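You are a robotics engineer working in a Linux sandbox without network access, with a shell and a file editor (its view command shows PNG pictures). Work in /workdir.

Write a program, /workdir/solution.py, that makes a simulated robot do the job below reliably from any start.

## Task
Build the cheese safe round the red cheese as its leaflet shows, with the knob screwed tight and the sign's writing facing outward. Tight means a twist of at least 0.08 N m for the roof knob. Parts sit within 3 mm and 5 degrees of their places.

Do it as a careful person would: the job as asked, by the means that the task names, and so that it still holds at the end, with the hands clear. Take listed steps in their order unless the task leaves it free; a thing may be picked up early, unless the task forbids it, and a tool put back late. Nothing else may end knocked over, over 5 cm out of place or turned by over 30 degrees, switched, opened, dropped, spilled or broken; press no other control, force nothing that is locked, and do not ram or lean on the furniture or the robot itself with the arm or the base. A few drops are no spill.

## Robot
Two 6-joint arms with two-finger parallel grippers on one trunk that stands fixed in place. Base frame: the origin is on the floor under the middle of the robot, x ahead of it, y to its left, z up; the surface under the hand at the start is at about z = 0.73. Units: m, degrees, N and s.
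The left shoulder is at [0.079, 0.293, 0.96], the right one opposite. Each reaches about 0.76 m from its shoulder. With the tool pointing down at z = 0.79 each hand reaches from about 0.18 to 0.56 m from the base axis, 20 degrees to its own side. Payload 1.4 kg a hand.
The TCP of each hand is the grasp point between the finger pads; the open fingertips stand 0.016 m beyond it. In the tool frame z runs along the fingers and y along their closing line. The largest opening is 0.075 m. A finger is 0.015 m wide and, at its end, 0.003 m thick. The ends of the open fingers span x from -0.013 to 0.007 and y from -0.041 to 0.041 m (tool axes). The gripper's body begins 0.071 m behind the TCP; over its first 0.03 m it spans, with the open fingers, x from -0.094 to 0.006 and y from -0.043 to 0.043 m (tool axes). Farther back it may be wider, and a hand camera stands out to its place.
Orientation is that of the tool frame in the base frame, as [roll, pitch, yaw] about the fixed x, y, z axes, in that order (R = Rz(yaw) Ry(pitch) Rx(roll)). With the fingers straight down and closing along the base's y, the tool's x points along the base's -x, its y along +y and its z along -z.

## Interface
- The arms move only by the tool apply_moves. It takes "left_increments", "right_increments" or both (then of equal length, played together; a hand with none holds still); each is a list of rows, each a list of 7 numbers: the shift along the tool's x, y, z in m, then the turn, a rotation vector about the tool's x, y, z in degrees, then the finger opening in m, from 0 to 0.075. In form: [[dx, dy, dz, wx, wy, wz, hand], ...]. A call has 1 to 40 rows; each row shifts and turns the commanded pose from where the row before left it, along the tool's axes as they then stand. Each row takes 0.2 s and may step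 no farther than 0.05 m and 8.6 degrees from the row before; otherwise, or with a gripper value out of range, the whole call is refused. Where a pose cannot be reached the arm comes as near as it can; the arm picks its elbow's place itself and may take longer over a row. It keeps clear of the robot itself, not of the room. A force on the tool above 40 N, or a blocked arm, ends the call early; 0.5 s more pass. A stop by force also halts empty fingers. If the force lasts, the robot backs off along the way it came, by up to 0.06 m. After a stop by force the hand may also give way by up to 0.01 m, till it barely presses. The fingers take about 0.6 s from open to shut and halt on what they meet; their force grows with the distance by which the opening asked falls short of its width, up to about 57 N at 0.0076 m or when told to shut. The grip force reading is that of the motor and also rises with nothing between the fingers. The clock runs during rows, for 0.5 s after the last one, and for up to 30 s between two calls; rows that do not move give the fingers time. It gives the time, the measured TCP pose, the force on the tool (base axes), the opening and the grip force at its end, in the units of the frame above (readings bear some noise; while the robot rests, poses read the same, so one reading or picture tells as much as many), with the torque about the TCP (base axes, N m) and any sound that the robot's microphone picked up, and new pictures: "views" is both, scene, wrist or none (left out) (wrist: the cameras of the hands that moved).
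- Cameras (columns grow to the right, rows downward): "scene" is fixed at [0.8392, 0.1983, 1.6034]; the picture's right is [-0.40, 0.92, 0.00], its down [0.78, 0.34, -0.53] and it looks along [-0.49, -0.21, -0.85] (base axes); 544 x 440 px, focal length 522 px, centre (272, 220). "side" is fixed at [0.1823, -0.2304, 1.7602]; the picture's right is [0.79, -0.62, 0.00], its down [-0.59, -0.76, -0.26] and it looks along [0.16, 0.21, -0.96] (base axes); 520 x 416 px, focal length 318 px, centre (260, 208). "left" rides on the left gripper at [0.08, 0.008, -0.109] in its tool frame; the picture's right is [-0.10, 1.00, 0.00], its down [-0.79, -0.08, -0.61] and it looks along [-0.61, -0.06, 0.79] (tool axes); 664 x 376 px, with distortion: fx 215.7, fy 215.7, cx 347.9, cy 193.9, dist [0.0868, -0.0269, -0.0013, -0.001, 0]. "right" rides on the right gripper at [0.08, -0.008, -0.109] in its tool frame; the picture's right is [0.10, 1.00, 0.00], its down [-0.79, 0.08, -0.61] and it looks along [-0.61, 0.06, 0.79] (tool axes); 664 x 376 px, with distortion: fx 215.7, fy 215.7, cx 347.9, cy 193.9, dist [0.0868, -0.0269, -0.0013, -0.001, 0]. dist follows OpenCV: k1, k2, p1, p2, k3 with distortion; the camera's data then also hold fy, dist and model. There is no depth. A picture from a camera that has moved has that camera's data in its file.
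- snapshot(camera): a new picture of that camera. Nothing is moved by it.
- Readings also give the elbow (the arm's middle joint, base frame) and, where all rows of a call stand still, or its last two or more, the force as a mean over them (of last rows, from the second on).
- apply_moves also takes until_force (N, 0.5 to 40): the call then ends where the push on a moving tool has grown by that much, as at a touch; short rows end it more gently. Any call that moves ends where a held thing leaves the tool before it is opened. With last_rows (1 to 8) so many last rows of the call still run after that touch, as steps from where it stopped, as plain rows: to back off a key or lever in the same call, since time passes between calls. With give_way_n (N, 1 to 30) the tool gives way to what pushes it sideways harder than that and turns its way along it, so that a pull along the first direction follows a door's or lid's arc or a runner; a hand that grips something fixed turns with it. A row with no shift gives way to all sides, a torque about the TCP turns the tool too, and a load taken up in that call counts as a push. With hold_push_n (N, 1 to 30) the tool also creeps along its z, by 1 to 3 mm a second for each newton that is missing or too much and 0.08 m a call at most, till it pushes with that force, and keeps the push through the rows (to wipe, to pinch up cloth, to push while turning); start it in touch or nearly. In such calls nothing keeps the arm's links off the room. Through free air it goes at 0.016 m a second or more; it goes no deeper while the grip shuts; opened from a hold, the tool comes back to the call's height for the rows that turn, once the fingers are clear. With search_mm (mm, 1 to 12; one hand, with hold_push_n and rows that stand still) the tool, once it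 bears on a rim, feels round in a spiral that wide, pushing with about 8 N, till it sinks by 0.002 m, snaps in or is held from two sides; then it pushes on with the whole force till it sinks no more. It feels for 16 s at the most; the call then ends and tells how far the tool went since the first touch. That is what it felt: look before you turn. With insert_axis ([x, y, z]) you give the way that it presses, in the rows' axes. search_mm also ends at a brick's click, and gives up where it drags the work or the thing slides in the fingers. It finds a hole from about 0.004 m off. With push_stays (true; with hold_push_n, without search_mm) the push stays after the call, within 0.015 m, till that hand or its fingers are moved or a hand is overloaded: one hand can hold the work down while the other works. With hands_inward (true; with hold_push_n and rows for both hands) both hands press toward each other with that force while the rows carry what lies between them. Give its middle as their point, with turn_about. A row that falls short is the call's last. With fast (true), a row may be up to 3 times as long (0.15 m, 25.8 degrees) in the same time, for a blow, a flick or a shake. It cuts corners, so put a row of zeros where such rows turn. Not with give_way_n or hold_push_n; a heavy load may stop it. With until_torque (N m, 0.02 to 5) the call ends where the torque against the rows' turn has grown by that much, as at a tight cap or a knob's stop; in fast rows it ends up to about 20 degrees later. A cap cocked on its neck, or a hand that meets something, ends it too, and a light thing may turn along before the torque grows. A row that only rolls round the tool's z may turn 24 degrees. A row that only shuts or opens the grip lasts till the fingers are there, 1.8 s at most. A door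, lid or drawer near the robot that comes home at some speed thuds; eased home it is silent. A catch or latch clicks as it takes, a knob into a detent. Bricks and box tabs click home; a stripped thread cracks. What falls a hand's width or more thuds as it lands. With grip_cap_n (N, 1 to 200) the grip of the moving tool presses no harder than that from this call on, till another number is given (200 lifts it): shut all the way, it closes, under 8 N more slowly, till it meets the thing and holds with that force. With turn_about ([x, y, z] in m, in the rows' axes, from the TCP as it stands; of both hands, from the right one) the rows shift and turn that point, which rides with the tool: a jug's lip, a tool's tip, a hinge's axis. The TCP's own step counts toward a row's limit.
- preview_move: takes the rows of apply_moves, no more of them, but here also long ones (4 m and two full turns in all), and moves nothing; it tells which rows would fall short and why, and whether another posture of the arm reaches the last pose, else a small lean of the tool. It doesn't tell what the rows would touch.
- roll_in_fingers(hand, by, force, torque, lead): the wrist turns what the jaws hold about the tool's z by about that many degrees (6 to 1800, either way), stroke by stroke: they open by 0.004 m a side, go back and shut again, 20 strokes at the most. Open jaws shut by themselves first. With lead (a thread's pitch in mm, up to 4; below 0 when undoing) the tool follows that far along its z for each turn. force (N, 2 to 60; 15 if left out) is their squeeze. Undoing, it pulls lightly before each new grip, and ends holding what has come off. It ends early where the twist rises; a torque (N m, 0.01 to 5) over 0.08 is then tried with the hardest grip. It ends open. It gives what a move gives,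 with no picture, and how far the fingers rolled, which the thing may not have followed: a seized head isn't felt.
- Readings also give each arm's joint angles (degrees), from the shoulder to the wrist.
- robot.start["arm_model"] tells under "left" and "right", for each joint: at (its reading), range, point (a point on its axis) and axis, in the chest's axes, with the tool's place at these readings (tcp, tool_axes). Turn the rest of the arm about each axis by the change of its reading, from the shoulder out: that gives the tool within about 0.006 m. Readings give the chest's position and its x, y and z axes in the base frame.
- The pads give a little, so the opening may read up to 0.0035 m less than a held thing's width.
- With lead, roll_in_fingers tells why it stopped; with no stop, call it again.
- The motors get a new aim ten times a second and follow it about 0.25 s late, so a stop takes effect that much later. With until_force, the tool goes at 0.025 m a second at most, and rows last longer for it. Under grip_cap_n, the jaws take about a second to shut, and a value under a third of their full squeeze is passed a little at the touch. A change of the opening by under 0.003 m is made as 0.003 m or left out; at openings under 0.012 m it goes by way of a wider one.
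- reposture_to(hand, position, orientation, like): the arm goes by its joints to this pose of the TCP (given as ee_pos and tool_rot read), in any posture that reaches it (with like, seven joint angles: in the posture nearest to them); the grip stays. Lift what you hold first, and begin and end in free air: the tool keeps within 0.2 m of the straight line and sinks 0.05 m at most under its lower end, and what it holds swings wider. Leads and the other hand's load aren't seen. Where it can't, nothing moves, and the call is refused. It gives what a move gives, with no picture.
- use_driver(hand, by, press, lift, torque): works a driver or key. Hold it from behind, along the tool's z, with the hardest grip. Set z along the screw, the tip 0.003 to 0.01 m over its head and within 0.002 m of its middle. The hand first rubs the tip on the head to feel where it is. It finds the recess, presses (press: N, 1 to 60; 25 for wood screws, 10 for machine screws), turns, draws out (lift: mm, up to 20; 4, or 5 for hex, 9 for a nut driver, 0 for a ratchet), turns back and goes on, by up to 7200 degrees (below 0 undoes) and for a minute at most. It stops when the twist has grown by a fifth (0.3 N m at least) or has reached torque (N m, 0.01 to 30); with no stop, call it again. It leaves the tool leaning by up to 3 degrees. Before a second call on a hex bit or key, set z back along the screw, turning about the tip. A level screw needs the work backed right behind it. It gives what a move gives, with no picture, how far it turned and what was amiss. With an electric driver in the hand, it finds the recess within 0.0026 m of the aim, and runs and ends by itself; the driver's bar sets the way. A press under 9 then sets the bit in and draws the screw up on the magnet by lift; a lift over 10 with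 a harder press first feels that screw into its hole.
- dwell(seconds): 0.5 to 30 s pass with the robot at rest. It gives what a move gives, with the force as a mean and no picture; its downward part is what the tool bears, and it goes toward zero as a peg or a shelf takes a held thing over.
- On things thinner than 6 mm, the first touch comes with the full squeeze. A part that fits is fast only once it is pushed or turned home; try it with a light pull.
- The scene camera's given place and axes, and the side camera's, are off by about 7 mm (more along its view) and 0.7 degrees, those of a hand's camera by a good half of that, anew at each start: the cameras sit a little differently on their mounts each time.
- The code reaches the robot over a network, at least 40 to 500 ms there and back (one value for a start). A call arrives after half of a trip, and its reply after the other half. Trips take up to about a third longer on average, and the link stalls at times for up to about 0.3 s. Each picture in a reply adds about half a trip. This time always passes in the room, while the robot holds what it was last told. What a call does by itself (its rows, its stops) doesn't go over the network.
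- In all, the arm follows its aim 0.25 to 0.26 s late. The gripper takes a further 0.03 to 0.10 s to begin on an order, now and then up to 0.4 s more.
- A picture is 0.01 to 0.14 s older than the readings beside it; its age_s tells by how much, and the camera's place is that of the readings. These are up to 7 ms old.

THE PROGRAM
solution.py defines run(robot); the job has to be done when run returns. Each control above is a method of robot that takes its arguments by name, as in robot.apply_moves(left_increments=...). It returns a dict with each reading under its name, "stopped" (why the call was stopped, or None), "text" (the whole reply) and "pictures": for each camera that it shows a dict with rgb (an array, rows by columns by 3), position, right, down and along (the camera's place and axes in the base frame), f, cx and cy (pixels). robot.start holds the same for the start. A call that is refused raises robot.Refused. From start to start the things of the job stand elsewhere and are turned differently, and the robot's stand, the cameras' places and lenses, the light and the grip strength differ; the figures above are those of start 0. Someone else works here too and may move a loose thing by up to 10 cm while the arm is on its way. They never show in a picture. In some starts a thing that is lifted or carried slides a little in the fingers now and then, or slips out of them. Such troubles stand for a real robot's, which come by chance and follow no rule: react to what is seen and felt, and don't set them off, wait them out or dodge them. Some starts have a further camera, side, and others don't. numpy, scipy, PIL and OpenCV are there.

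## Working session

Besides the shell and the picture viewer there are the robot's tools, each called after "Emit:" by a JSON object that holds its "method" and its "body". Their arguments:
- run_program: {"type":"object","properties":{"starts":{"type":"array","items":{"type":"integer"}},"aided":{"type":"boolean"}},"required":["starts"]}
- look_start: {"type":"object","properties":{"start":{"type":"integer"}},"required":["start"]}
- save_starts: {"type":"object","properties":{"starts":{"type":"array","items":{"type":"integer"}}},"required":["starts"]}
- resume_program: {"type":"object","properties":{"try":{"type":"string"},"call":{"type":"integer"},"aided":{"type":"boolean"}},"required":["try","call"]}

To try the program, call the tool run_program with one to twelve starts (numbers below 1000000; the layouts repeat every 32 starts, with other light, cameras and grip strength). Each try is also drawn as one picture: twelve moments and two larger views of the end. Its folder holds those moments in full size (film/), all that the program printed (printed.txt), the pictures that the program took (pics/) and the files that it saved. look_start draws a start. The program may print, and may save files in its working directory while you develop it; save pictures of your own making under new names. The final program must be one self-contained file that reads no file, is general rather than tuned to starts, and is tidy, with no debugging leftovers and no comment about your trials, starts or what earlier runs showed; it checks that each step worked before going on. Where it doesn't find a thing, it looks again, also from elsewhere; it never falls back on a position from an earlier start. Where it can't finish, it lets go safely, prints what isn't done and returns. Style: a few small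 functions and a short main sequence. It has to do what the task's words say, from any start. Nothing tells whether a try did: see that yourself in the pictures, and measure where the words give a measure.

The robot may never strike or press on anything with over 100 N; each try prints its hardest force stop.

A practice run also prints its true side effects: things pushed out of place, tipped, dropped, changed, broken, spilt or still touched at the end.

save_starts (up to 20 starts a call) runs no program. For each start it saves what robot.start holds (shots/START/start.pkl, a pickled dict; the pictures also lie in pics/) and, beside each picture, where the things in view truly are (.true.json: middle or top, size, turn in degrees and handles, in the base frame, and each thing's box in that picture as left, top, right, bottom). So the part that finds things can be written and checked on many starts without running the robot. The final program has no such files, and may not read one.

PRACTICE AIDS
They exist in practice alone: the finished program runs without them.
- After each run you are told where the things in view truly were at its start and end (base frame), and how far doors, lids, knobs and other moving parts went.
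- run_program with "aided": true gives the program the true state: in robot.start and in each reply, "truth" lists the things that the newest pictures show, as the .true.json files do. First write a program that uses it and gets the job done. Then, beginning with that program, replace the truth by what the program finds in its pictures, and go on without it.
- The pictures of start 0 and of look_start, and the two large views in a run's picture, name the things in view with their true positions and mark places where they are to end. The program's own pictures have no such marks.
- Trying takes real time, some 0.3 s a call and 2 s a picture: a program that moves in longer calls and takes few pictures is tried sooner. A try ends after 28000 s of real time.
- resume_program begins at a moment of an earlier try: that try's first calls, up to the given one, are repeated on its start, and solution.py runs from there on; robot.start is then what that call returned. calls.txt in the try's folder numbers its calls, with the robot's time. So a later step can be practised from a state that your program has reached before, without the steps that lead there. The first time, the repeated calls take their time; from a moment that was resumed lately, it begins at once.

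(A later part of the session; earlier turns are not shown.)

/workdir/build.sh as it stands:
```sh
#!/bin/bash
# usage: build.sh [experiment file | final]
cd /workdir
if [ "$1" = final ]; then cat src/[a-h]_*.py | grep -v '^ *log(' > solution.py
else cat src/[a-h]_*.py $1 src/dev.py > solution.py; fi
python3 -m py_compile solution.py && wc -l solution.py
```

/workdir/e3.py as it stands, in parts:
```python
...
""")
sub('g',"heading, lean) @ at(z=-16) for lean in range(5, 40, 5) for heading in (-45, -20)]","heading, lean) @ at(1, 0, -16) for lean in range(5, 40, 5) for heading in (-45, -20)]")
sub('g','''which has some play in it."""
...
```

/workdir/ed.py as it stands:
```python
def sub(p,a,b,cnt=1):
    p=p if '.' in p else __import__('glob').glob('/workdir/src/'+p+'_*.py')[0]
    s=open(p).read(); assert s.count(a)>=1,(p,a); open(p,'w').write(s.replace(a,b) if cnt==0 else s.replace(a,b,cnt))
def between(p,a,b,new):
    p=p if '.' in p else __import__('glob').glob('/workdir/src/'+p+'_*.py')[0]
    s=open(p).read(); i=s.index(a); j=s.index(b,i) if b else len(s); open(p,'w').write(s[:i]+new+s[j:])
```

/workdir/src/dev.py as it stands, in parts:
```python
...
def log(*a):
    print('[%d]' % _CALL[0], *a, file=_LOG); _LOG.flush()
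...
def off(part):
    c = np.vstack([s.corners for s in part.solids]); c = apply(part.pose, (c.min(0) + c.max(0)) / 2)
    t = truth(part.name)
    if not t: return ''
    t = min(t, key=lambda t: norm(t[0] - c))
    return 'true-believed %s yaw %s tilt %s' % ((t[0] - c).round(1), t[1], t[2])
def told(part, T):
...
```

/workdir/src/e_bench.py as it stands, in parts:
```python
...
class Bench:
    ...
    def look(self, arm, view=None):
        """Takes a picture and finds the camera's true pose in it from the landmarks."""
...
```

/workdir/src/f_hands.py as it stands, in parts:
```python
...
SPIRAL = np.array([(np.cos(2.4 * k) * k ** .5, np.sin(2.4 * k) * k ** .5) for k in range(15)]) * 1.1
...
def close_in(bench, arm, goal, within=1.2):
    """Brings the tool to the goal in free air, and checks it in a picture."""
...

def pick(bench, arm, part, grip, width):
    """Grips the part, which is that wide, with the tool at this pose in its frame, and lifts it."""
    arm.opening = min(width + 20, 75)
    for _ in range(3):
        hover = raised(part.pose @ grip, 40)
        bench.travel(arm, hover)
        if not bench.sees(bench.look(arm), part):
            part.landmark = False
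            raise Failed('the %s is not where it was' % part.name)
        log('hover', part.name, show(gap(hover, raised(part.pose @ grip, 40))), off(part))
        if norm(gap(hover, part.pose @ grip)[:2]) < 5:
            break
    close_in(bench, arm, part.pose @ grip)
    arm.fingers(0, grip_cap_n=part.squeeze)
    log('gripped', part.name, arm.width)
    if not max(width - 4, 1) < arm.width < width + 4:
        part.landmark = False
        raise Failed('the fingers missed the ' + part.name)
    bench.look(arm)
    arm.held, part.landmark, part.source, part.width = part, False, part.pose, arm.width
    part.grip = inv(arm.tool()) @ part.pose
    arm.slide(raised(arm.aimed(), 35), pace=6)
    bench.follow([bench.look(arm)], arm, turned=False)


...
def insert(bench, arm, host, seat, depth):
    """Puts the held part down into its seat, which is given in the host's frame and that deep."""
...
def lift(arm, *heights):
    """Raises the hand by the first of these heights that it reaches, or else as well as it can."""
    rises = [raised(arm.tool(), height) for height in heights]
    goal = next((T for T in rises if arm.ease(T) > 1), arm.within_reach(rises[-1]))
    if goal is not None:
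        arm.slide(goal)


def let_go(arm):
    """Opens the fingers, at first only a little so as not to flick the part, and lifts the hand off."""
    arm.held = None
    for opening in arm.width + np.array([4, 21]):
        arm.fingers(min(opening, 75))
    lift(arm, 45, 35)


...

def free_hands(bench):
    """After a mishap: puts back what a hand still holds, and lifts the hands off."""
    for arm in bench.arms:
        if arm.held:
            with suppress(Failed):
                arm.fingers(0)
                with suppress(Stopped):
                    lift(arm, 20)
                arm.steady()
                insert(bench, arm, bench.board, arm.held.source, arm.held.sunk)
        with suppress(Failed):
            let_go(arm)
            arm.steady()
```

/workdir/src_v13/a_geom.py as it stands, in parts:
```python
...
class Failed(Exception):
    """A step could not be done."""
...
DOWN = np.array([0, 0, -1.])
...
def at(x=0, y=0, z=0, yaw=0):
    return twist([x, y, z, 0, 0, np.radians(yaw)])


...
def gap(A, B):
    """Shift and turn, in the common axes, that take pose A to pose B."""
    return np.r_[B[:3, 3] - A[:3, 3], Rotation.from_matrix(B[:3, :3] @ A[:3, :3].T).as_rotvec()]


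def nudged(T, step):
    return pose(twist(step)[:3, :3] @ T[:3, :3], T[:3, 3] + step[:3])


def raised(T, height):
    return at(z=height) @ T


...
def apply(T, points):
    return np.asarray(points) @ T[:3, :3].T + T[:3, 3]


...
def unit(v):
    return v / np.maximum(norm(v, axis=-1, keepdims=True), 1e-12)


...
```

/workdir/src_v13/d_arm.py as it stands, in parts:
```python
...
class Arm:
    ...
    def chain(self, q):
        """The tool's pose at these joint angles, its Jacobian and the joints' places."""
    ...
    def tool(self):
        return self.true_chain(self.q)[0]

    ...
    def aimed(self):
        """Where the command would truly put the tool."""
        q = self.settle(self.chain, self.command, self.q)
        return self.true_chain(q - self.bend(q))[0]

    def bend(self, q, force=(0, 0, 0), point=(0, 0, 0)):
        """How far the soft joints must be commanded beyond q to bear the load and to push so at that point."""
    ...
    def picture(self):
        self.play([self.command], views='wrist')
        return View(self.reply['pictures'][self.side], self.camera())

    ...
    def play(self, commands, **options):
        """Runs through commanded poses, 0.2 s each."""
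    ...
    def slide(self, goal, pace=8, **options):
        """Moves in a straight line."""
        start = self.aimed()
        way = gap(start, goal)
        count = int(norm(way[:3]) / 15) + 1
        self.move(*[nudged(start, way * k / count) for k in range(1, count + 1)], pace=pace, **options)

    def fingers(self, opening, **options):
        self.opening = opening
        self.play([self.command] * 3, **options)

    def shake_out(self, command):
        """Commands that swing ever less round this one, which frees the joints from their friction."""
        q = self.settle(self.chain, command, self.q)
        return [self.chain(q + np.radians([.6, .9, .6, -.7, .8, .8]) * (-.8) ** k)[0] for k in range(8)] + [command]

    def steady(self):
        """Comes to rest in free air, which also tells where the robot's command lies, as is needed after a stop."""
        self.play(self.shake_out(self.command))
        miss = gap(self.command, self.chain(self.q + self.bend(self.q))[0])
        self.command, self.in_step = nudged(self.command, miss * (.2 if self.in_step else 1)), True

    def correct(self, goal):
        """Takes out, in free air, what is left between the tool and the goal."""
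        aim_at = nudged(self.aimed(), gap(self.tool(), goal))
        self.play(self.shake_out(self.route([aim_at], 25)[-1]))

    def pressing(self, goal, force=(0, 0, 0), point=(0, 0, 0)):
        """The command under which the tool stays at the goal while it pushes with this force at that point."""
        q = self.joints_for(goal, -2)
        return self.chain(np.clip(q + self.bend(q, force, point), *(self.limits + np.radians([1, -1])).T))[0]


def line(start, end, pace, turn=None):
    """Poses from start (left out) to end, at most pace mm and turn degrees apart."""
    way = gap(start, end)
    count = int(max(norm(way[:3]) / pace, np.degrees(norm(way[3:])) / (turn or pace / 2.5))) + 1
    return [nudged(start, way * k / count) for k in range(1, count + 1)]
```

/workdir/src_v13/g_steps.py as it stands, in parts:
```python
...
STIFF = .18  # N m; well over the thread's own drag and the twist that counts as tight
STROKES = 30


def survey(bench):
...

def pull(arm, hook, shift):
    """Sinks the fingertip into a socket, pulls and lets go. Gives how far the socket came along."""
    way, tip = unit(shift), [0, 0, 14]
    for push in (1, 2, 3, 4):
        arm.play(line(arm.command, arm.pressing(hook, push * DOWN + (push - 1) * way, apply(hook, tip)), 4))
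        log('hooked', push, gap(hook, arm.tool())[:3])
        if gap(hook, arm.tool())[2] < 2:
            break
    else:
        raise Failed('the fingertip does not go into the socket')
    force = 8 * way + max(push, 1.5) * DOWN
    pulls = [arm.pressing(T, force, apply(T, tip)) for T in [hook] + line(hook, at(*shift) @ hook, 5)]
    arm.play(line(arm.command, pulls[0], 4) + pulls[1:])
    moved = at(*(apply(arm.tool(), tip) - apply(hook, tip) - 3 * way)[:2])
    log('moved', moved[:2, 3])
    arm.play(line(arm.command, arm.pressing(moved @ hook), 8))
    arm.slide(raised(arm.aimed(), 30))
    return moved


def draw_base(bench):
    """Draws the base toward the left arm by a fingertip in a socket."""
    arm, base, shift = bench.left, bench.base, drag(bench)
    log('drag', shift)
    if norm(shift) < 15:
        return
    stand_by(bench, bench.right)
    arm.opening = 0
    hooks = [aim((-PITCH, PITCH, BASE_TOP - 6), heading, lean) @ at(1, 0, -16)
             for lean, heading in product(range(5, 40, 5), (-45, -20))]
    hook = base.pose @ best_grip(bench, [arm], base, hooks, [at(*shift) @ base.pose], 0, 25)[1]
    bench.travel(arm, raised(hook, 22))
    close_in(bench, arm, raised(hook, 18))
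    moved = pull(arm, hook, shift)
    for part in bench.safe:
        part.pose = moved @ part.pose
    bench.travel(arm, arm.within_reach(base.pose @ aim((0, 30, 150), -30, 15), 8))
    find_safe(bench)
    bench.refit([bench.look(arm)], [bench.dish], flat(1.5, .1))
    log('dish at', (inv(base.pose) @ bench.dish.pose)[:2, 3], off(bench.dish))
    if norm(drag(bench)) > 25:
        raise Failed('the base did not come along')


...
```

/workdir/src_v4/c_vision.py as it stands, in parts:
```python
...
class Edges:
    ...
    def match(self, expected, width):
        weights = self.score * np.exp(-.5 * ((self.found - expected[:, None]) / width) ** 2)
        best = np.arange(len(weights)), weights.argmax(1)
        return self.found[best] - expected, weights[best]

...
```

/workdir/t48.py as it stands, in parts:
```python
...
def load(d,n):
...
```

```bash
cd /workdir && awk -F'[][]' '$2>=40 && $2<=105' runs/048_start1078/dev.log | sed 's/true-believed/tb/; s/  */ /g; s/\[ /[/g' | grep -v "^\[[0-9]*\] right\|picture" | cut -c1-170 | head -90; grep -h "hooked 4" runs/048_start1078/dev.log
```

```text
[44] fit 18 look m 0.83 n 831 [-0.23 0.3 0.28 0.05 -0.03 0. ]
[44] fit 18 refit:base m 0.82 n 309 [0.05 0.01 -0. -0. 0. -0. ]
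[45] left 1 rows {'views': 'wrist'} tool [-35.83 226.91 158.64] lag [-0.12 1.65 -1.25] F [-1.4 -0.2 0.2] w 0.0 t 77.0
[45] fit 19 look m 0.73 n 931 [0.03 -0.36 -0.01 -0.08 0.02 0. ]
[45] fit 19 watch m 0.45 n 330 [-0.04 -0.36 0.24 -0.01 -0.02 -0.06]
[45] fit 18 refit:dish m 0.90 n 221 [0.4 0.43 -0.71 0.46 -0.7 0.18]
[45] settled dish 0.9018105347940168 [0.53 0.51 -0.71 0.46 -0.7 0.18] tb [0.5 0.5 0.7] yaw 79.0 tilt 0
[45] ===== making room call 45 real 88
[45] ===== drawing the base near call 45 real 88
[45] drag [-28.77 34.61 0. ]
[45] travel right spare 0.0 10
[47] grip base left [-64. 64. 44.] lean 5 head -45 -45 merit 36
[47] travel left spare 0.0 10
[48] left 10 rows tool [-61.1 63.76 67.62] lag [2.98 0.48 2.1 ] F [-0.6 1. -1.1] w 0.0 t 84.3
[49] left 1 rows tool [-61.47 63.5 65.45] lag [2.18 -0.18 3.76] F [6.5 -5.4 0.4] w 0.0 t 85.1
[50] left 9 rows tool [-64.28 64.29 60.65] lag [-0.71 0.52 -1.22] F [1.9 -1.4 0. ] w 0.0 t 87.6
[51] left 1 rows {'views': 'wrist'} tool [-64.38 64.28 60.65] lag [-0.67 0.42 -0.97] F [1.9 -1.4 0. ] w 0.0 t 88.4
[51] fit 20 look m 0.71 n 628 [-0.12 0.84 1.4 0.02 0.01 -0.16]
[52] left 9 rows tool [-62.54 61.55 64.33] lag [0.37 -1.74 1.67] F [0.4 -0.6 -0.9] w 0.0 t 91.0
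[53] left 6 rows tool [-64.86 62.95 49.32] lag [-0.33 -1.58 8.73] F [-4. 3.5 3.9] w 0.0 t 92.8
[53] hooked 1 [-1.33 -0.87 5.46]
[54] left 3 rows tool [-64.84 64.21 49.48] lag [6.22 -7.27 13.91] F [-3.7 3. 4.1] w 0.0 t 94.0
[54] hooked 2 [-1.31 0.39 5.63]
[55] left 3 rows tool [-65.06 63.95 49.4 ] lag [12.39 -14.47 18.58] F [4. -4.4 5.2] w 0.0 t 95.2
[55] hooked 3 [-1.53 0.13 5.55]
[56] left 3 rows tool [-66.18 64.69 48.95] lag [17.86 -20.72 22.48] F [3.8 -3.9 5.4] w 0.0 t 96.5
[56] hooked 4 [-2.64 0.87 5.1 ]
[56] trouble the fingertip does not go into the socket
[57] !! apply_moves None ["left hand out of reach, approached as far as the arm can: row 1 (row 1: the arm can't take that pose from this posture; short by 0.0 m and 7.0 
[57] !! stopped at [-65.61 64.02 50.75] F [-1.5 1.1 0.4]
[62] left 1 rows {'views': 'wrist'} tool [-65.44 63.97 50.64] lag [0.2 0. -0.1] F [-2.7 1.9 -0.6] w 3.9 t 106.5
[62] fit 21 look m 0.87 n 336 [0.16 -0.28 0.43 0.01 0.02 -0.12]
[62] base [0.3 -0.37 -0. -0. 0. 0.01] [([-10.0, 0.0, 24.0], -90.0, 0)]
[62] drag [-29.07 34.98 0. ]
[62] travel right spare 0.0 2
[64] grip base left [-64. 64. 44.] lean 5 head -45 -45 merit 36
[64] travel left spare 0.0 1
[65] left 1 rows tool [-69.78 68.99 50.12] lag [-6.38 5.52 -14.32] F [2.7 -5.2 4.4] w 0.0 t 112.3
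[66] left 1 rows tool [-69.69 68.68 49.96] lag [-6.23 5.14 -10.64] F [3.5 -4.1 3.8] w 0.0 t 113.1
[67] left 9 rows tool [-71.62 73.55 49.98] lag [-8.02 10.24 -11.02] F [0.6 0.1 3.5] w 0.0 t 115.5
[68] left 1 rows {'views': 'wrist'} tool [-71.63 73.54 50.06] lag [0. -0. 0.1] F [0.8 -0.8 3.5] w 0.0 t 116.3
[68] fit 22 look m 0.72 n 644 [-0.23 -0.53 0.46 0.17 -0.09 -0.01]
[69] left 9 rows tool [-71.57 74.51 50.78] lag [-8.1 11.21 -11.9 ] F [-7. 6.2 0.7] w 0.0 t 119.0
[70] left 6 rows tool [-72.95 73.19 49.48] lag [-8.62 9.32 7.62] F [2.2 -2.4 7.5] w 0.0 t 120.8
[70] hooked 1 [-9.55 9.88 5.63]
[71] left 3 rows tool [-72.91 73.75 49.05] lag [-2.04 2.97 12.26] F [0.7 -0.5 8.4] w 0.0 t 122.0
[71] hooked 2 [-9.51 10.44 5.2 ]
[72] left 3 rows tool [-73.64 74.42 48.87] lag [3.64 -3.33 16.81] F [-1. 1.5 7.8] w 0.0 t 123.2
[72] hooked 3 [-10.25 11.11 5.02]
[73] left 3 rows tool [-74.18 75.07 48.24] lag [9.66 -9.6 20.49] F [2.4 -1.5 9.6] w 0.0 t 124.4
[73] hooked 4 [-10.78 11.77 4.39]
[73] trouble the fingertip does not go into the socket
[74] left 3 rows tool [-74.08 76.16 48.34] lag [9.76 -8.5 20.49] F [-0.9 0.9 8.2] w 3.9 t 125.8
[75] !! apply_moves None ["left hand out of reach, approached as far as the arm can: row 1 (row 1: the arm can't take that pose from this posture; short by 0.0 m and 7.0 
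[75] !! stopped at [-72.44 75.42 51.13] F [-1.7 2.5 0.2]
[80] left 1 rows {'views': 'wrist'} tool [-72.37 75.51 51.11] lag [0.1 0.1 0. ] F [-1. 1. 0.6] w 21.0 t 135.1
[80] fit 23 look m 0.86 n 444 [-0.77 0.72 0.02 0.02 -0.05 -0.04]
[80] base [0.15 -0.51 -0. -0. 0. -0.09] [([-11.0, 0.0, 24.0], -90.0, 0)]
[80] drag [-29.08 34.98 0. ]
[80] travel right spare 0.0 2
[82] grip base left [-64. 64. 44.] lean 5 head -45 -45 merit 36
[82] travel left spare 0.0 1
[83] left 1 rows tool [-75.46 75.66 50.19] lag [-11.95 12.3 -15.09] F [5.5 -4.9 5.5] w 0.0 t 140.2
[84] left 1 rows tool [-75.72 75.9 49.03] lag [-12.13 12.55 -12.11] F [-1.4 0.3 8.8] w 0.0 t 141.0
[85] left 9 rows tool [-76.86 75.06 49.27] lag [-13.22 11.75 -11.79] F [0.9 -0.4 8.7] w 0.0 t 143.4
[86] left 1 rows {'views': 'wrist'} tool [-76.72 75.29 49.37] lag [0.2 0.3 0.1] F [0.5 0.5 8.4] w 0.0 t 144.2
[86] fit 24 look m 0.73 n 650 [-0.28 -1.23 0.76 0.12 -0.04 -0.16]
[87] left 9 rows tool [-70.83 69.75 50.42] lag [-7.11 6.73 -11.67] F [4. -3.7 5.7] w 0.0 t 146.9
[88] left 6 rows tool [-71.01 70.23 48.6 ] lag [-6.55 6.27 6.97] F [-3.9 3.1 10.8] w 0.0 t 148.7
[88] hooked 1 [-7.57 6.95 4.75]
[89] left 3 rows tool [-71.06 70.19 48.18] lag [-0.15 -0.6 11.69] F [0.2 -0.2 12.7] w 0.0 t 149.9
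[89] hooked 2 [-7.63 6.91 4.33]
[90] left 3 rows tool [-71.42 70.05 48.14] lag [5.94 -7.69 16.43] F [3.7 -3.9 12. ] w 0.0 t 151.1
[90] hooked 3 [-7.98 6.77 4.29]
[91] left 3 rows tool [-72.27 70.51 47.52] lag [11.59 -14.25 20.1 ] F [-0.3 -0.9 14.4] w 0.0 t 152.3
[91] hooked 4 [-8.83 7.23 3.67]
[91] trouble the fingertip does not go into the socket
[92] left 3 rows tool [-73.29 71.37 47.54] lag [10.59 -13.35 20. ] F [-0.8 -0.5 13.5] w 4.5 t 153.7
[93] left 3 rows tool [-72.03 72.84 47.53] lag [11.89 -11.85 20. ] F [0.5 -0.1 13.5] w 21.3 t 155.1
[94] left 10 rows tool [-79.81 80.69 67.85] lag [-8.05 7.84 -26.17] F [-3.8 4.1 -0.6] w 21.3 t 157.8
[95] left 9 rows tool [-79.86 81.64 68.14] lag [-8.08 8.82 -25.84] F [0. 0.6 -0.1] w 21.3 t 160.2
[100] left 1 rows {'views': 'wrist'} tool [-79.89 81.53 68.42] lag [-6.47 6.96 -20.37] F [-0.5 0. 0.2] w 21.3 t 168.0
[100] fit 25 look m 0.86 n 518 [-0.18 0.38 -0.4 -0.03 -0.02 0.06]
[100] base [0.23 -0.56 -0. -0. 0. -0.05] [([-11.0, 0.0, 24.0], -90.0, 0)]
[100] drag [-29.14 35.06 0. ]
[100] travel right spare 0.0 2
[102] grip base left [-64. 64. 44.] lean 5 head -45 -45 merit 36
[102] travel left spare 0.0 2
[103] left 2 rows tool [-67.59 68.87 50.98] lag [-4.26 5.6 -15.94] F [-1.6 1.4 0.8] w 0.0 t 173.3
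[104] left 1 rows tool [-67.13 69.03 50.01] lag [-3.74 5.89 -12.87] F [-0.1 -0.2 3.4] w 0.0 t 174.1
[56] hooked 4 [-2.64  0.87  5.1 ]
[73] hooked 4 [-10.78  11.77   4.39]
[91] hooked 4 [-8.83  7.23  3.67]
[111] hooked 4 [-4.81  2.92  4.03]
[131] hooked 4 [-3.1   2.27  5.23]
[151] hooked 4 [-3.8   1.94  5.18]
[168] hooked 4 [-12.2   13.92   4.07]
[189] hooked 4 [-5.57  3.83  4.32]
```

```bash
cd /workdir && for d in runs/041_start* runs/047_start* runs/048_start*; do echo -n "${d#runs/}: "; grep -hE "grip base|hooked|moved" $d/dev.log | sed 's/^\[[0-9]*\] //; s/  */ /g; s/\[ /[/g; s/grip base left//; s/merit/m/; s/hooked /h/' | sed -E 's/(\.[0-9])[0-9]/\1/g' | head -8 | tr '\n' ' ' | cut -c1-250; echo; done
```

```text
041_start160:  [-64. 64. 44.] lean 5 head -45 -45 m 36 h1 [-1.2 -1.0 1.5 ] moved [-34.5 40.2] 

041_start162:  [-64. 64. 44.] lean 5 head -45 -45 m 36 h1 [-1.0 -1.2 0.3] moved [-64.9 74.2] 

041_start163:  [-66. 66. 43.] lean 15 head -45 -45 m 35 h1 [-0.4 -1.1 1.1] moved [-61.8 74.6] 

041_start165:  [-64. 64. 44.] lean 5 head -45 -45 m 36 h1 [-0.2 0.5 1.2] moved [-65.3 75.4] 

041_start166:  [-64. 64. 44.] lean 5 head -45 -45 m 36 h1 [0.5 -0.3 1.0] moved [-38.5 44.1 ] 

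041_start168:  [-65. 65. 44.] lean 10 head -45 -45 m 36 h1 [-0.3 -0.3 2.4] h2 [-0.5 0.7 0.3] moved [-63.1 76.4] 

041_start170:  [-64. 64. 44.] lean 5 head -45 -45 m 36 h1 [1.3 -0.1 4.6] h2 [1.0 0.5 4.7 ] h3 [-2.0 2.7 2.0] h4 [-2.1 3.0 0.4] moved [-54.9 66.1] 

041_start173:  [-64. 64. 44.] lean 5 head -45 -45 m 36 h1 [-0.1 -0.3 1.0] moved [-38.6 45.5 ] 

041_start176:  [-69. 65. 42.] lean 25 head -20 -20 m 31 h1 [1.2 0.0 3.3] h2 [0.7 -0.2 2.6] h3 [0.8 0.3 2.6 ] h4 [-0.6 1.3 1.2] moved [-57.3 67.8] 

041_start181:  [-64. 64. 44.] lean 5 head -45 -45 m 36 h1 [-0.4 -0.2 1.7] moved [-38.2 43.5] 

041_start184: 
041_start188: 
047_start1018:  [-65. 65. 44.] lean 10 head -45 -45 m 36 h1 [0.3 -0.3 0.5] moved [-62.2 74.9] 

047_start1023:  [-66. 66. 43.] lean 15 head -45 -45 m 35 h1 [1.0 0.7 2.9] h2 [0.0 0.0 1.8] moved [-62.4 73.7] 

047_start1024:  [-64. 64. 44.] lean 5 head -45 -45 m 36 h1 [0.1 -0.0 1.2] moved [-35.2 41.3] 

047_start1026:  [-64. 64. 44.] lean 5 head -45 -45 m 36 h1 [0.3 0.9 0.2] moved [-65.0 74. ] 

047_start1027:  [-66. 66. 43.] lean 15 head -45 -45 m 35 h1 [0.2 -0.3 3.4] h2 [0.3 0.0 0.7 ] moved [-61.7 73.6] 

047_start1031:  [-64. 64. 44.] lean 5 head -45 -45 m 36 h1 [-1.3 -0.8 1.4 ] moved [-64.2 74.3] 

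047_start1037:  [-64. 64. 44.] lean 5 head -45 -45 m 36 h1 [0.4 -0.8 2.2] h2 [-1.1 1.7 -0.5] moved [-38.1 44.9] 

047_start1041:  [-64. 64. 44.] lean 5 head -45 -45 m 36 h1 [0.2 -0.3 0.9] moved [-64.1 73.7 ] 

047_start1048: 
047_start1050:  [-65. 65. 44.] lean 10 head -45 -45 m 36 h1 [0.1 0.1 1.6] moved [-62.8 75. ] 

047_start1052: 
047_start1055:  [-66. 66. 43.] lean 15 head -45 -45 m 35 h1 [-0.5 1.2 3.3] h2 [-0.3 0.8 1.8] moved [-60.2 72.4] 

048_start1057:  [-64. 64. 44.] lean 5 head -45 -45 m 36 h1 [-0.4 -0.0 6.2] h2 [-0.1 0.6 -0.0] moved [-63.4 75.3] 

048_start1060:  [-64. 64. 44.] lean 5 head -45 -45 m 36 h1 [-0.4 0.2 6.3] h2 [-0.3 1.0 6.2] h3 [-1.7 1.6 5.7] h4 [-1.4 2.6 5.6]  [-64. 64. 44.] lean 5 head -45 -45 m 36 h1 [0.7 -0.3 5.3] h2 [0.9 0.3 4.9] 

048_start1063:  [-64. 64. 44.] lean 5 head -45 -45 m 36 h1 [0.3 0.2 0.9] moved [-63.2 72.4] 

048_start1065:  [-65. 65. 44.] lean 10 head -45 -45 m 36 h1 [-0.4 -0.8 1.4] moved [-62.5 73.6] 

048_start1067:  [-65. 65. 44.] lean 10 head -45 -45 m 36 h1 [1.2 0.6 1.6] moved [-62.7 72.8] 

048_start1068:  [-64. 64. 44.] lean 5 head -45 -45 m 36 h1 [0.0 -0.5 0.7] moved [-63.8 75.4] 

048_start1070:  [-64. 64. 44.] lean 5 head -45 -45 m 36 h1 [0.2 -0.1 0.3] moved [-63.0 75.5] 

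048_start1071:  [-65. 65. 44.] lean 10 head -45 -45 m 36 h1 [-1.0 0.4 6.8] h2 [-1.1 1.1 6.5] h3 [-0.9 1.7 6.4] h4 [-1.8 2.4 6.2]  [-65. 65. 44.] lean 10 head -45 -45 m 36 h1 [-0.7 -0.3 2.0] h2 [-0.0 0.7 -0.3] 

048_start1072:  [-69. 65. 42.] lean 25 head -20 -20 m 30 h1 [1.3 -0.8 4.0] h2 [1.2 -0.4 2.5] h3 [1.3 0.7 1.4] moved [-59.6 69.9] 

048_start1074:  [-64. 64. 44.] lean 5 head -45 -45 m 36 h1 [-0.3 0.0 1.9] moved [-35.2 39.3] 

048_start1075:  [-65. 65. 44.] lean 10 head -45 -45 m 36 h1 [0.2 -0.4 -0.1] moved [-63.5 73.1] 

048_start1078:  [-64. 64. 44.] lean 5 head -45 -45 m 36 h1 [-1.3 -0.8 5.4] h2 [-1.3 0.3 5.6] h3 [-1.5 0.1 5.5] h4 [-2.6 0.8 5.1 ]  [-64. 64. 44.] lean 5 head -45 -45 m 36 h1 [-9.5 9.8 5.6] h2 [-9.5 10.4 5.2 ] 
```

```bash
cd /workdir && grep -h '!! apply' runs/048_start1078/dev.log | head -2 | cut -c1-900; sed -n 55,63p runs/048_start1078/calls.txt | cut -c1-250; python3 - <<'E'
import pickle,numpy as np
np.set_printoptions(precision=1,suppress=True,linewidth=200)
R=pickle.load(open('runs/048_start1078/rec.pkl','rb'))
for r in R:
    if 50<=r[5]<=66 and r[0]=='left': print(r[5],np.degrees(r[1]),np.degrees(r[2]))
s=pickle.load(open('shots/0/start.pkl','rb')); print(s['arm_model']['left']['range'])
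E
python3 pv.py 048_start1078 20 21 -s 3 -r 220,80,480,280
```

```text
[57]    !! apply_moves None ["left hand out of reach, approached as far as the arm can: row 1 (row 1: the arm can't take that pose from this posture; short by 0.0 m and 7.0 degrees)"]
[75]    !! apply_moves None ["left hand out of reach, approached as far as the arm can: row 1 (row 1: the arm can't take that pose from this posture; short by 0.0 m and 7.0 degrees)"]
55 95.2 s apply_moves
56 96.5 s apply_moves
57 98.2 s apply_moves
58 99.6 s apply_moves
59 101.0 s apply_moves
60 103.2 s apply_moves
61 105.7 s apply_moves
62 106.5 s apply_moves
63 109.4 s apply_moves
50 [42.6 55.6 63.8 50.1 89.8 -3.9] [42.6 55.5 63.7 50.2 89.8 -3.9]
51 [42.6 55.6 63.8 50.1 89.8 -3.9] [42.6 55.5 63.7 50.2 89.8 -3.9]
52 [42.8 55.9 62.4 50.6 89.9 -3.7] [42.6 55.8 62.9 50.3 89.7 -3.7]
53 [42.8 56.8 64.2 48.3 89.9 -3.7] [42.6 57.7 64.6 47.3 89.7 -3.7]
54 [42.7 56.7 64.5 48.3 89.8 -3.7] [42.6 58.1 65.  48.6 89.9 -3.7]
55 [42.7 56.8 64.2 48.5 89.8 -3.7] [42.5 58.6 65.4 50.  90.  -3.8]
56 [42.7 56.6 64.8 48.3 89.8 -3.7] [42.5 59.  65.8 51.3 90.1 -3.8]
62 [42.7 56.5 64.5 48.4 89.8 -3.7] [42.7 56.4 64.6 48.4 89.8 -3.7]
65 [42.6 50.7 75.5 39.1 89.7 -3.9] [42.5 55.7 62.5 51.1 89.7 -3.7]
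66 [42.6 50.7 75.6 39.  89.7 -3.9] [42.5 56.  62.9 50.4 89.7 -3.7]
[[-148.0, 173.0], [-88.0, 118.0], [0.0, 0.0], [2.0, 175.0], [-88.0, 88.0], [2.0, 178.0], [-118.0, 118.0]]
```

View /workdir/v/a.png

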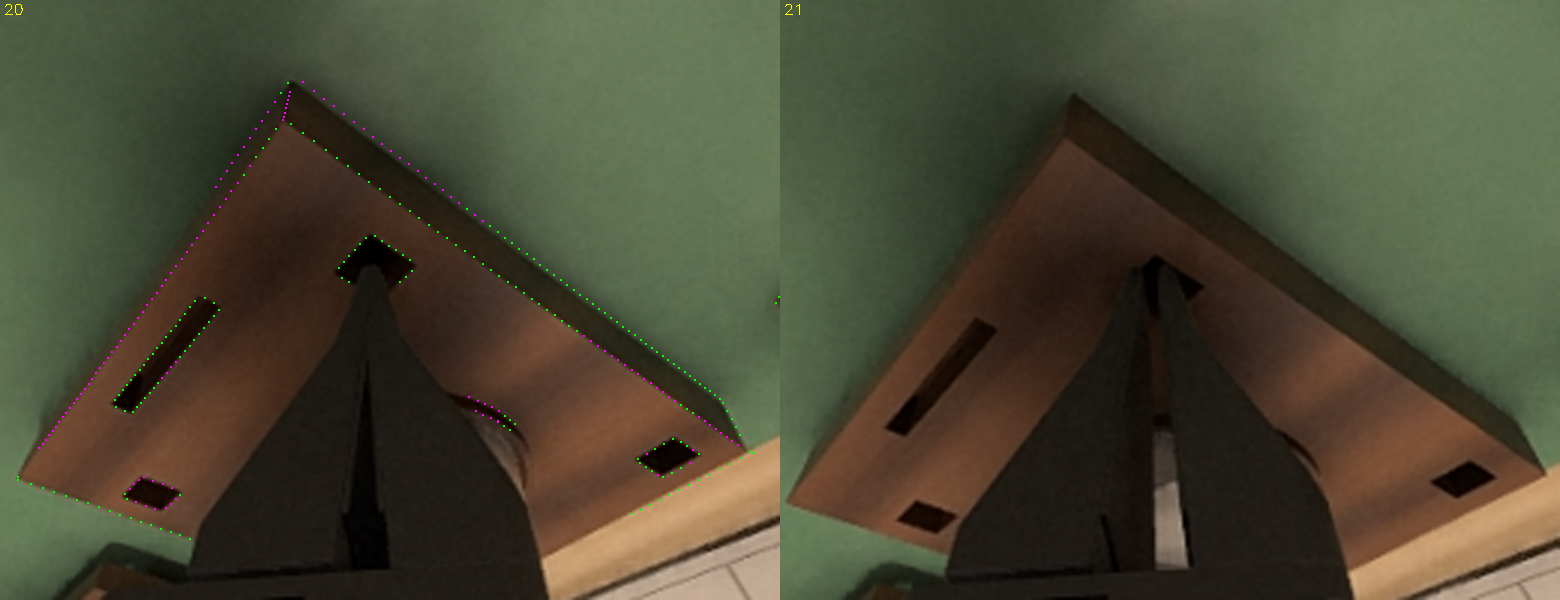

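```bash
cd /workdir && export OMP_NUM_THREADS=1 && python3 - <<'E'
from ed import *
between('g','def pull(','def draw_base','''def hook_in(arm, hook, way):
    """Sinks the fingertip into a socket, trying round it while it lands on the rim. Gives the push that this took."""
    for place in (at(*offset) @ hook for offset in SPIRAL[::2]):
        above = arm.pressing(raised(place, 14))
        arm.play(line(arm.command, above, 8) + arm.shake_out(above))
        for push in (1, 2, 3, 4):
            arm.play(line(arm.command, arm.pressing(place, push * DOWN + (push - 1) * way, apply(place, TIP)), 4))
            short = gap(hook, arm.tool())[2]
            log('hooked', push, gap(hook, arm.tool())[:3])
            if short < 2:
                return push
            if short > 4.5 and push > 1:
                break
    raise Failed('the fingertip does not go into the socket')


def pull(arm, hook, shift):
    """Hooks the fingertip into a socket, pulls and lets go. Gives how far the socket came along."""
    way = unit(shift)
    force = 8 * way + max(hook_in(arm, hook, way), 1.5) * DOWN
    pulls = [arm.pressing(T, force, apply(T, TIP)) for T in [hook] + line(hook, at(*shift) @ hook, 5)]
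    arm.play(line(arm.command, pulls[0], 4) + pulls[1:])
    moved = at(*(apply(arm.tool(), TIP) - apply(hook, TIP) - 4 * way)[:2])
    log('moved', moved[:2, 3])
    arm.play(line(arm.command, arm.pressing(moved @ hook), 8))
    arm.slide(raised(arm.aimed(), 30))
    return moved


''')
sub('g','heading, lean) @ at(1, 0, -16)','heading, lean) @ at(z=-16)')
sub('g','STROKES = 30\n','STROKES = 30\nTIP = 0, 0, 14\n')
sub('g','''    close_in(bench, arm, raised(hook, 18))
''','''    close_in(bench, arm, raised(hook, 18), np.inf)
''')
between('f','def free_hands',None,'''def put_back(bench, arm):
    arm.fingers(0)
    with suppress(Stopped):
        lift(arm, 20)
    arm.steady()
    insert(bench, arm, bench.board, arm.held.source, arm.held.sunk)


def free_hands(bench):
    """After a mishap: puts back what a hand still holds, and lifts the hands off."""
    for arm in bench.arms:
        with suppress(Failed):
            arm.relax()
            if arm.held:
                put_back(bench, arm)
        for _ in range(3):
            with suppress(Failed):
                arm.relax()
                let_go(arm)
                arm.steady()
                break
''')
between('d','    def steady(self):','    def correct','''    def at_rest(self):
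        """The command under which the arm would stay as it is without pressing on anything."""
        return self.chain(self.q + self.bend(self.q))[0]

    def relax(self):
        self.play(line(self.command, self.at_rest(), 8))

    def steady(self):
        """Comes to rest in free air, which also tells where the robot's command lies, as is needed after a stop."""
        self.play(self.shake_out(self.command))
        miss = gap(self.command, self.at_rest())
        self.command = nudged(self.command, miss * (.2 if self.in_step and norm(miss[:3]) < 8 else 1))
        self.in_step = True

''')
E
grep -n "close_in(" src/*.py; python3 - <<'E'
import glob,re,numpy as np
v=[]
for f in glob.glob('/workdir/runs/04[178]_start*/dev.log'):
    if '1078' in f: continue
    for l in open(f):
        m=re.match(r'\[(\d+)\] (left|right) 9 rows  tool \[(.*?)\] lag \[(.*?)\] F \[(.*?)\] w (\S+)',l)
        if m: v.append((np.linalg.norm(np.array(m[4].split(),float)),f[14:28],m[1],m[6]))
v.sort(); print(len(v),np.percentile([x[0] for x in v],[50,90,99])); print(v[-12:])
E
```

```text
src/f_hands.py:108:def close_in(bench, arm, goal, within=1.2):
src/f_hands.py:130:    close_in(bench, arm, part.pose @ grip)
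src/g_steps.py:105:    close_in(bench, arm, raised(hook, 18), np.inf)
src/g_steps.py:207:    close_in(bench, arm, over)
2410 [ 1.40804781  3.75124879 14.93856628]
[(np.float64(16.16769927973674), '047_start1018/', '179', '23.2'), (np.float64(16.25333504238438), '041_start162/d', '188', '23.0'), (np.float64(16.435768920254386), '048_start1060/', '221', '23.2'), (np.float64(16.58112481106152), '047_start1023/', '228', '23.1'), (np.float64(16.650552543384258), '047_start1041/', '479', '4.6'), (np.float64(16.98538489407879), '041_start173/d', '204', '23.2'), (np.float64(16.993869482845867), '041_start168/d', '168', '23.2'), (np.float64(17.18342515332726), '047_start1055/', '295', '23.1'), (np.float64(17.319390866886746), '047_start1026/', '464', '30.7'), (np.float64(17.48597723891919), '047_start1037/', '176', '23.1'), (np.float64(17.707077680972656), '047_start1023/', '194', '23.3'), (np.float64(18.694386858091924), '047_start1041/', '217', '23.1')]
```

```bash
cd /workdir && export OMP_NUM_THREADS=1 && python3 - <<'E'
from ed import *
sub('g','close_in(bench, arm, raised(hook, 18), np.inf)','close_in(bench, arm, raised(hook, 18))')
between('f','def close_in','def pick','''def close_in(bench, arm, goal):
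    """Brings the tool to the goal in free air, and checks it in a picture."""
    arm.slide(goal)
    arm.steady()
    bench.look(arm)
    if norm(gap(arm.tool(), goal)[:3]) > 1.2:
        arm.correct(goal)


''')
E
ls runs/048_start1078/ck_*; cat > x5.py <<'E'

OPT = dict(resume='/workdir/runs/048_start1078/ck_drawing_the_base_near.pkl', first='drawing the base near', last='cheese')
_hook_in = hook_in; _K = [0]
def hook_in(arm, hook, way):
    _K[0] += 1
    if _K[0] == 1:   # forced failure, pressing hard on the rim
        place = at(0, -14) @ hook
        for push in (1, 2, 3, 4):
            arm.play(line(arm.command, arm.pressing(place, push * DOWN + (push - 1) * way, apply(place, TIP)), 4))
        raise Failed('forced')
    return _hook_in(arm, at(-3, -3) @ hook, way)
E
./build.sh x5.py
```

```text
runs/048_start1078/ck_dish.pkl
runs/048_start1078/ck_drawing_the_base_near.pkl
runs/048_start1078/ck_looking_round.pkl
runs/048_start1078/ck_making_room.pkl
1656 solution.py
```

Emit:
{"method": "resume_program", "body": {"try": "runs/048_start1078", "call": 45, "aided": true}}

```text
start 1078: the program ran to its end; ended at 681 s after 332 calls; force stops 0; side effects: none; picture: runs/049_start1078/film.png
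truly, at the start (base frame, m): corner post middle [0.555, 0.235, 0.802], turned -90.0 degrees; corner post middle [0.555, 0.177, 0.802], turned 0.0 degrees; corner post middle [0.555, 0.119, 0.802], turned -90.0 degrees; corner post middle [0.555, 0.061, 0.802], turned -180.0 degrees; fly screen middle [0.315, 0.18, 0.79], turned -90.0 degrees; fly screen middle [0.361, 0.18, 0.79], turned -90.0 degrees; fly screen middle [0.407, 0.18, 0.79], turned -90.0 degrees; fly screen middle [0.453, 0.18, 0.79], turned -90.0 degrees; cheese dish middle [0.326, -0.245, 0.75], turned 87.0 degrees; waxed cheese truckle middle [0.382, -0.422, 0.751], turned -32.0 degrees; cheese safe roof middle [0.515, -0.29, 0.763], turned -90.0 degrees; slate sign middle [0.31, 0.045, 0.765], turned -90.0 degrees; roof knob middle [0.279, -0.019, 0.755], turned 20.0 degrees; cheese safe base middle [0.475, -0.072, 0.754], turned -90.0 degrees; green work board middle [0.44, -0.06, 0.745], turned -90.0 degrees
truly, at the end (base frame, m): corner post middle [0.555, 0.235, 0.802], turned -90.0 degrees; corner post middle [0.555, 0.177, 0.802], turned 0.0 degrees; corner post middle [0.555, 0.119, 0.802], turned -90.0 degrees; corner post middle [0.555, 0.061, 0.802], turned -180.0 degrees; fly screen middle [0.315, 0.18, 0.79], turned -90.0 degrees; fly screen middle [0.361, 0.18, 0.79], turned -90.0 degrees; fly screen middle [0.407, 0.18, 0.79], turned -90.0 degrees; fly screen middle [0.453, 0.18, 0.79], turned -90.0 degrees; cheese dish middle [0.485, -0.071, 0.774], turned 79.0 degrees; waxed cheese truckle middle [0.382, -0.422, 0.751], turned -32.0 degrees; cheese safe roof middle [0.515, -0.29, 0.763], turned -90.0 degrees; slate sign middle [0.31, 0.045, 0.765], turned -90.0 degrees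; roof knob middle [0.279, -0.019, 0.755], turned 20.0 degrees; green work board middle [0.44, -0.06, 0.745], turned -90.0 degrees; cheese safe base middle [0.474, -0.072, 0.754], turned -90.0 degrees; cheese safe leaflet middle [0.76, -0.06, 0.863], turned -94.0 degrees
Trouble: forced.
Trouble: the fingertip does not go into the socket.
Trouble: the fingertip does not go into the socket.
Trouble: the fingertip does not go into the socket.
Trouble: the fingertip does not go into the socket.
Trouble: the fingertip does not go into the socket.
Trouble: the fingertip does not go into the socket.
Trouble: the fingertip does not go into the socket.
```

```bash
cd /workdir && cat runs/049_start1078/dev.log | sed 's/true-believed/tb/; s/  */ /g; s/\[ /[/g' | grep -v "^\[[0-9]*\] right\|picture\| fit " | cut -c1-150 | head -100
```

```text
[45] ===== drawing the base near call 45 real 41
[45] drag [-28.77 34.61 0. ]
[45] travel right spare 0.0 10
[47] grip base left [-63. 63. 44.] lean 5 head -45 -45 merit 36
[47] travel left spare 0.0 10
[48] left 10 rows tool [-60.61 63.17 67.08] lag [2.85 0.57 1.46] F [-4.6 4.8 0.2] w 0.0 t 84.3
[49] left 1 rows tool [-61.47 63.4 64.29] lag [1.41 0.42 2.4 ] F [-1.8 2. 0.6] w 0.0 t 85.1
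[50] left 9 rows tool [-63.29 63.59 62.05] lag [-0.47 0.51 0.12] F [-1.2 1.2 0.5] w 0.0 t 87.5
[51] left 1 rows {'views': 'wrist'} tool [-63.29 63.58 62.05] lag [-0.38 0.41 0.1 ] F [-0.6 0.7 -0.6] w 0.0 t 88.3
[52] left 9 rows tool [-62.5 61.5 62.88] lag [-0.1 -1.14 1.16] F [-1.4 1.4 0.8] w 0.0 t 91.1
[53] left 7 rows tool [-62.86 53.84 49.39] lag [1.1 4.18 8.72] F [-3.5 4.3 2.1] w 0.0 t 93.1
[54] left 3 rows tool [-63.02 53.48 49.14] lag [7.19 -3.17 13.59] F [-2.1 1.6 4.2] w 0.0 t 94.4
[55] left 3 rows tool [-63.42 53.74 49.08] lag [13.15 -9.99 18.38] F [3.9 -3.3 5.4] w 0.0 t 95.6
[56] left 3 rows tool [-64.6 54.58 48.93] lag [18.36 -16.13 22.67] F [2. -1.4 3.8] w 0.0 t 96.8
[56] trouble forced
[57] left 5 rows tool [-62.36 53.62 50.94] lag [2.35 -0.91 2.19] F [4.9 -2.9 -1.3] w 0.0 t 98.4
[58] left 1 rows tool [-61.98 54.05 51.47] lag [0.41 0.49 0.47] F [0.8 0.4 -0.3] w 0.0 t 99.2
[59] left 3 rows tool [-61.8 53.71 52.22] lag [0.61 0.19 1.27] F [-2.2 1.8 -0.2] w 3.9 t 100.6
[60] left 3 rows tool [-61.31 53.19 52.57] lag [1.11 -0.31 1.67] F [-1. 0.4 -0.4] w 21.0 t 102.0
[61] left 8 rows tool [-60.23 54. 93.39] lag [1.07 0.91 -4.3 ] F [4.1 -4.4 -1.1] w 21.0 t 104.3
[62] left 9 rows tool [-60.12 51.56 98.8 ] lag [1.14 -1.51 1.33] F [4. -3.3 0.9] w 21.0 t 106.7
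[69] left 1 rows {'views': 'wrist'} tool [-60.43 51.65 98.43] lag [0.61 -1.11 0.67] F [1.4 -1.5 0.2] w 21.0 t 116.0
[69] base [0.3 -0.27 -0. -0. 0. 0.11] [([-10.0, 0.0, 24.0], -90.0, 0)]
[69] drag [-29.02 34.91 0. ]
[69] travel right spare 0.0 2
[71] grip base left [-63. 63. 44.] lean 5 head -45 -45 merit 36
[71] travel left spare 0.0 2
[72] left 2 rows tool [-63.7 61.45 61.25] lag [-1.22 -0.93 -5.03] F [-1.1 0.9 -0.3] w 0.0 t 123.8
[73] left 1 rows tool [-64.3 62.69 56.81] lag [-1.55 0.04 -5.27] F [3.9 -3.7 -1.5] w 0.0 t 124.6
[74] left 9 rows tool [-63.54 63.2 61.23] lag [-0.63 0.74 -0.76] F [5.5 -5.1 -0.4] w 0.0 t 127.1
[75] left 1 rows {'views': 'wrist'} tool [-64.04 62.77 60.92] lag [-1.01 0.19 -0.91] F [1.2 -0.7 0.3] w 0.0 t 127.9
[76] left 9 rows tool [-62.23 62.45 61.03] lag [-0.4 0.02 -1.8 ] F [-1.1 1. 0.1] w 0.0 t 130.8
[77] left 10 rows tool [-65.46 59.31 58.34] lag [0.36 -0.28 0.49] F [3.4 -3.2 -0.1] w 0.0 t 133.4
[78] left 5 rows tool [-65.86 58.84 50.04] lag [0.93 -1.58 9.41] F [1.6 -1.5 4.2] w 0.0 t 135.0
[78] hooked 1 [-0.05 -0.76 6.11]
[79] left 3 rows tool [-67.02 59.14 49.15] lag [6.21 -8.21 13.58] F [-6. 6.2 2.9] w 0.0 t 136.4
[79] hooked 2 [-1.22 -0.46 5.21]
[80] left 13 rows tool [-65.97 59.09 59.1 ] lag [-0.3 1.05 1.12] F [-0.8 0.6 0.1] w 0.0 t 139.6
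[81] left 5 rows tool [-65.58 57.65 49.17] lag [1.14 -1.18 8.65] F [0.1 1. 2.4] w 0.0 t 141.2
[81] hooked 1 [0.22 -1.95 5.23]
[82] left 3 rows tool [-66.25 57.76 48.81] lag [6.84 -8.07 13.31] F [2.4 -1. 1.4] w 0.0 t 142.4
[82] hooked 2 [-0.45 -1.84 4.87]
[83] left 12 rows tool [-68.84 58.96 56.64] lag [-0.93 -0.3 -1.34] F [-6.6 6.6 0.7] w 0.0 t 145.6
[84] left 5 rows tool [-67.36 59.4 50.03] lag [1.65 -0.6 9.39] F [1.7 -2. 4.8] w 0.0 t 147.2
[84] hooked 1 [-1.55 -0.2 6.09]
[85] left 3 rows tool [-67.85 59.69 49.71] lag [7.54 -7.29 14.15] F [0.4 0.3 3.6] w 0.0 t 148.4
[85] hooked 2 [-2.05 0.09 5.78]
[86] left 13 rows tool [-64.92 61.76 58.17] lag [1.61 -0.41 0.35] F [4.8 -6.9 -0.7] w 0.0 t 151.6
[87] left 5 rows tool [-66.21 61.12 49.75] lag [1.36 -1.87 9.08] F [2.1 -2.7 4.4] w 0.0 t 153.2
[87] hooked 1 [-0.41 1.52 5.81]
[88] left 3 rows tool [-66.62 62.1 49.43] lag [7.36 -7.86 14.03] F [-1.1 0.1 4.5] w 0.0 t 154.4
[88] hooked 2 [-0.82 2.5 5.49]
[89] left 13 rows tool [-64.55 60.64 55.99] lag [-1.71 -0.13 -2.02] F [-6.6 5.5 -0.3] w 0.0 t 157.7
[90] left 5 rows tool [-61.86 58.95 48.82] lag [2.06 -2.65 8.31] F [-0.5 0.8 2.6] w 0.0 t 159.3
[90] hooked 1 [3.94 -0.65 4.88]
[91] left 3 rows tool [-62.06 59.24 48.63] lag [8.25 -9.2 13.25] F [1.3 -0.9 3.1] w 0.0 t 160.5
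[91] hooked 2 [3.74 -0.36 4.69]
[92] left 13 rows tool [-64.84 55.31 56.51] lag [-0.56 -1.16 -1.42] F [-4.8 4.8 0.3] w 0.0 t 163.7
[93] left 5 rows tool [-64.04 55.67 49.17] lag [1.39 -1.64 8.62] F [-3.5 2.9 3.1] w 0.0 t 165.3
[93] hooked 1 [1.76 -3.93 5.23]
[94] left 3 rows tool [-63.97 56.93 48.57] lag [7.8 -7.25 13.16] F [-6.5 5.4 3.9] w 0.0 t 166.5
[94] hooked 2 [1.84 -2.67 4.63]
[95] left 12 rows tool [-67.83 57.84 59. ] lag [1.3 0.17 1.11] F [5.8 -5.7 -0.5] w 0.0 t 169.6
[96] left 5 rows tool [-67.77 57.38 49.75] lag [2.38 -1.14 9.23] F [-1.8 1. 2.5] w 0.0 t 171.2
[96] hooked 1 [-1.97 -2.22 5.81]
[97] left 3 rows tool [-68.55 57.09 49.56] lag [7.97 -8.43 14.09] F [-1. 0.1 3.4] w 0.0 t 172.4
[97] hooked 2 [-2.75 -2.51 5.62]
[98] left 12 rows tool [-69.4 64.27 56.83] lag [-1.18 1.32 -1.27] F [-3.3 2.9 -1.2] w 0.0 t 175.4
[99] left 5 rows tool [-67. 62.31 49.84] lag [2.23 -1.43 9.34] F [3.5 -3.6 3.8] w 0.0 t 177.1
[99] hooked 1 [-1.19 2.71 5.91]
[100] left 3 rows tool [-67.39 62.69 49.7 ] lag [8.23 -8.03 14.1 ] F [0.8 -0.6 2.6] w 0.0 t 178.3
[100] hooked 2 [-1.59 3.09 5.76]
[100] trouble the fingertip does not go into the socket
[101] left 3 rows tool [-66.91 62.88 50.43] lag [0.46 0.2 0.8 ] F [-3.5 3.4 -0.1] w 0.0 t 179.6
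[102] left 1 rows tool [-66.72 62.97 50.69] lag [0.19 0.07 0.35] F [-0.9 0.7 -0.7] w 0.0 t 180.4
[103] left 3 rows tool [-66.05 63.63 50.9 ] lag [0.89 0.77 0.55] F [0.4 -1.5 -0.1] w 3.9 t 181.8
[104] left 3 rows tool [-65.54 63.96 50.98] lag [1.39 1.07 0.65] F [1.3 -1.3 0.6] w 21.0 t 183.2
[105] left 8 rows tool [-67.42 64.83 91.65] lag [-1.93 0.74 -4.51] F [-3.1 2.6 -1.7] w 21.0 t 185.5
[106] left 9 rows tool [-65.97 65.77 92.26] lag [-0.4 1.74 -3.94] F [3.7 -3. 2.6] w 21.0 t 187.9
[113] left 1 rows {'views': 'wrist'} tool [-66.36 65.39 92.65] lag [-0.72 1. -2.76] F [2.2 -1.6 -0.5] w 21.0 t 197.2
[113] base [0.2 -0.49 -0. -0. 0. 0.05] [([-11.0, 0.0, 24.0], -90.0, 0)]
[113] drag [-29.09 34.99 0. ]
[113] travel right spare 0.0 2
[115] grip base left [-63. 63. 44.] lean 5 head -45 -45 merit 36
[115] travel left spare 0.0 1
[116] left 1 rows tool [-64.42 62.83 71.26] lag [-1.62 0.46 5.29] F [-1.7 1.6 -0.1] w 0.0 t 203.8
[117] left 1 rows tool [-63.15 61.86 66.83] lag [-0.22 -0.53 4.97] F [-5. 4.3 1.3] w 0.0 t 204.6
[118] left 9 rows tool [-62.04 62.09 63.12] lag [0.99 -0.23 1.29] F [1.4 -1.5 0.6] w 0.0 t 207.0
[119] left 1 rows {'views': 'wrist'} tool [-62.16 62.15 62.96] lag [0.7 -0.09 0.83] F [0.1 -0.5 0.8] w 0.0 t 207.8
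[120] left 9 rows tool [-63.75 61.93 63.22] lag [-0.17 -0.57 2.22] F [0.7 0.7 0.7] w 0.0 t 210.6
[121] left 10 rows tool [-65.94 60.06 56.84] lag [-0.03 0.65 -1.2 ] F [2.4 -2.1 0.1] w 0.0 t 213.2
[122] left 5 rows tool [-67.16 59.53 50.45] lag [-0.24 -0.66 9.63] F [-0.7 0.8 2.7] w 0.0 t 214.8
[122] hooked 1 [-1.33 0.08 6.51]
[123] left 3 rows tool [-67.57 59.21 50.37] lag [5.75 -7.96 14.79] F [4.8 -4.5 3.5] w 0.0 t 216.0
[123] hooked 2 [-1.73 -0.23 6.43]
[124] left 13 rows tool [-65.45 57.28 59.81] lag [0.29 -0.53 1.93] F [-1.1 2.3 0.1] w 0.0 t 219.3
[125] left 5 rows tool [-65.3 56.88 50.42] lag [1.47 -1.87 9.97] F [4.4 -4.2 2.8] w 0.0 t 220.9
[125] hooked 1 [0.54 -2.57 6.48]
[126] left 3 rows tool [-65.53 57.92 49.6 ] lag [7.59 -7.7 14.12] F [-6.8 5.5 4. ] w 0.0 t 222.3
[126] hooked 2 [0.31 -1.53 5.66]
```

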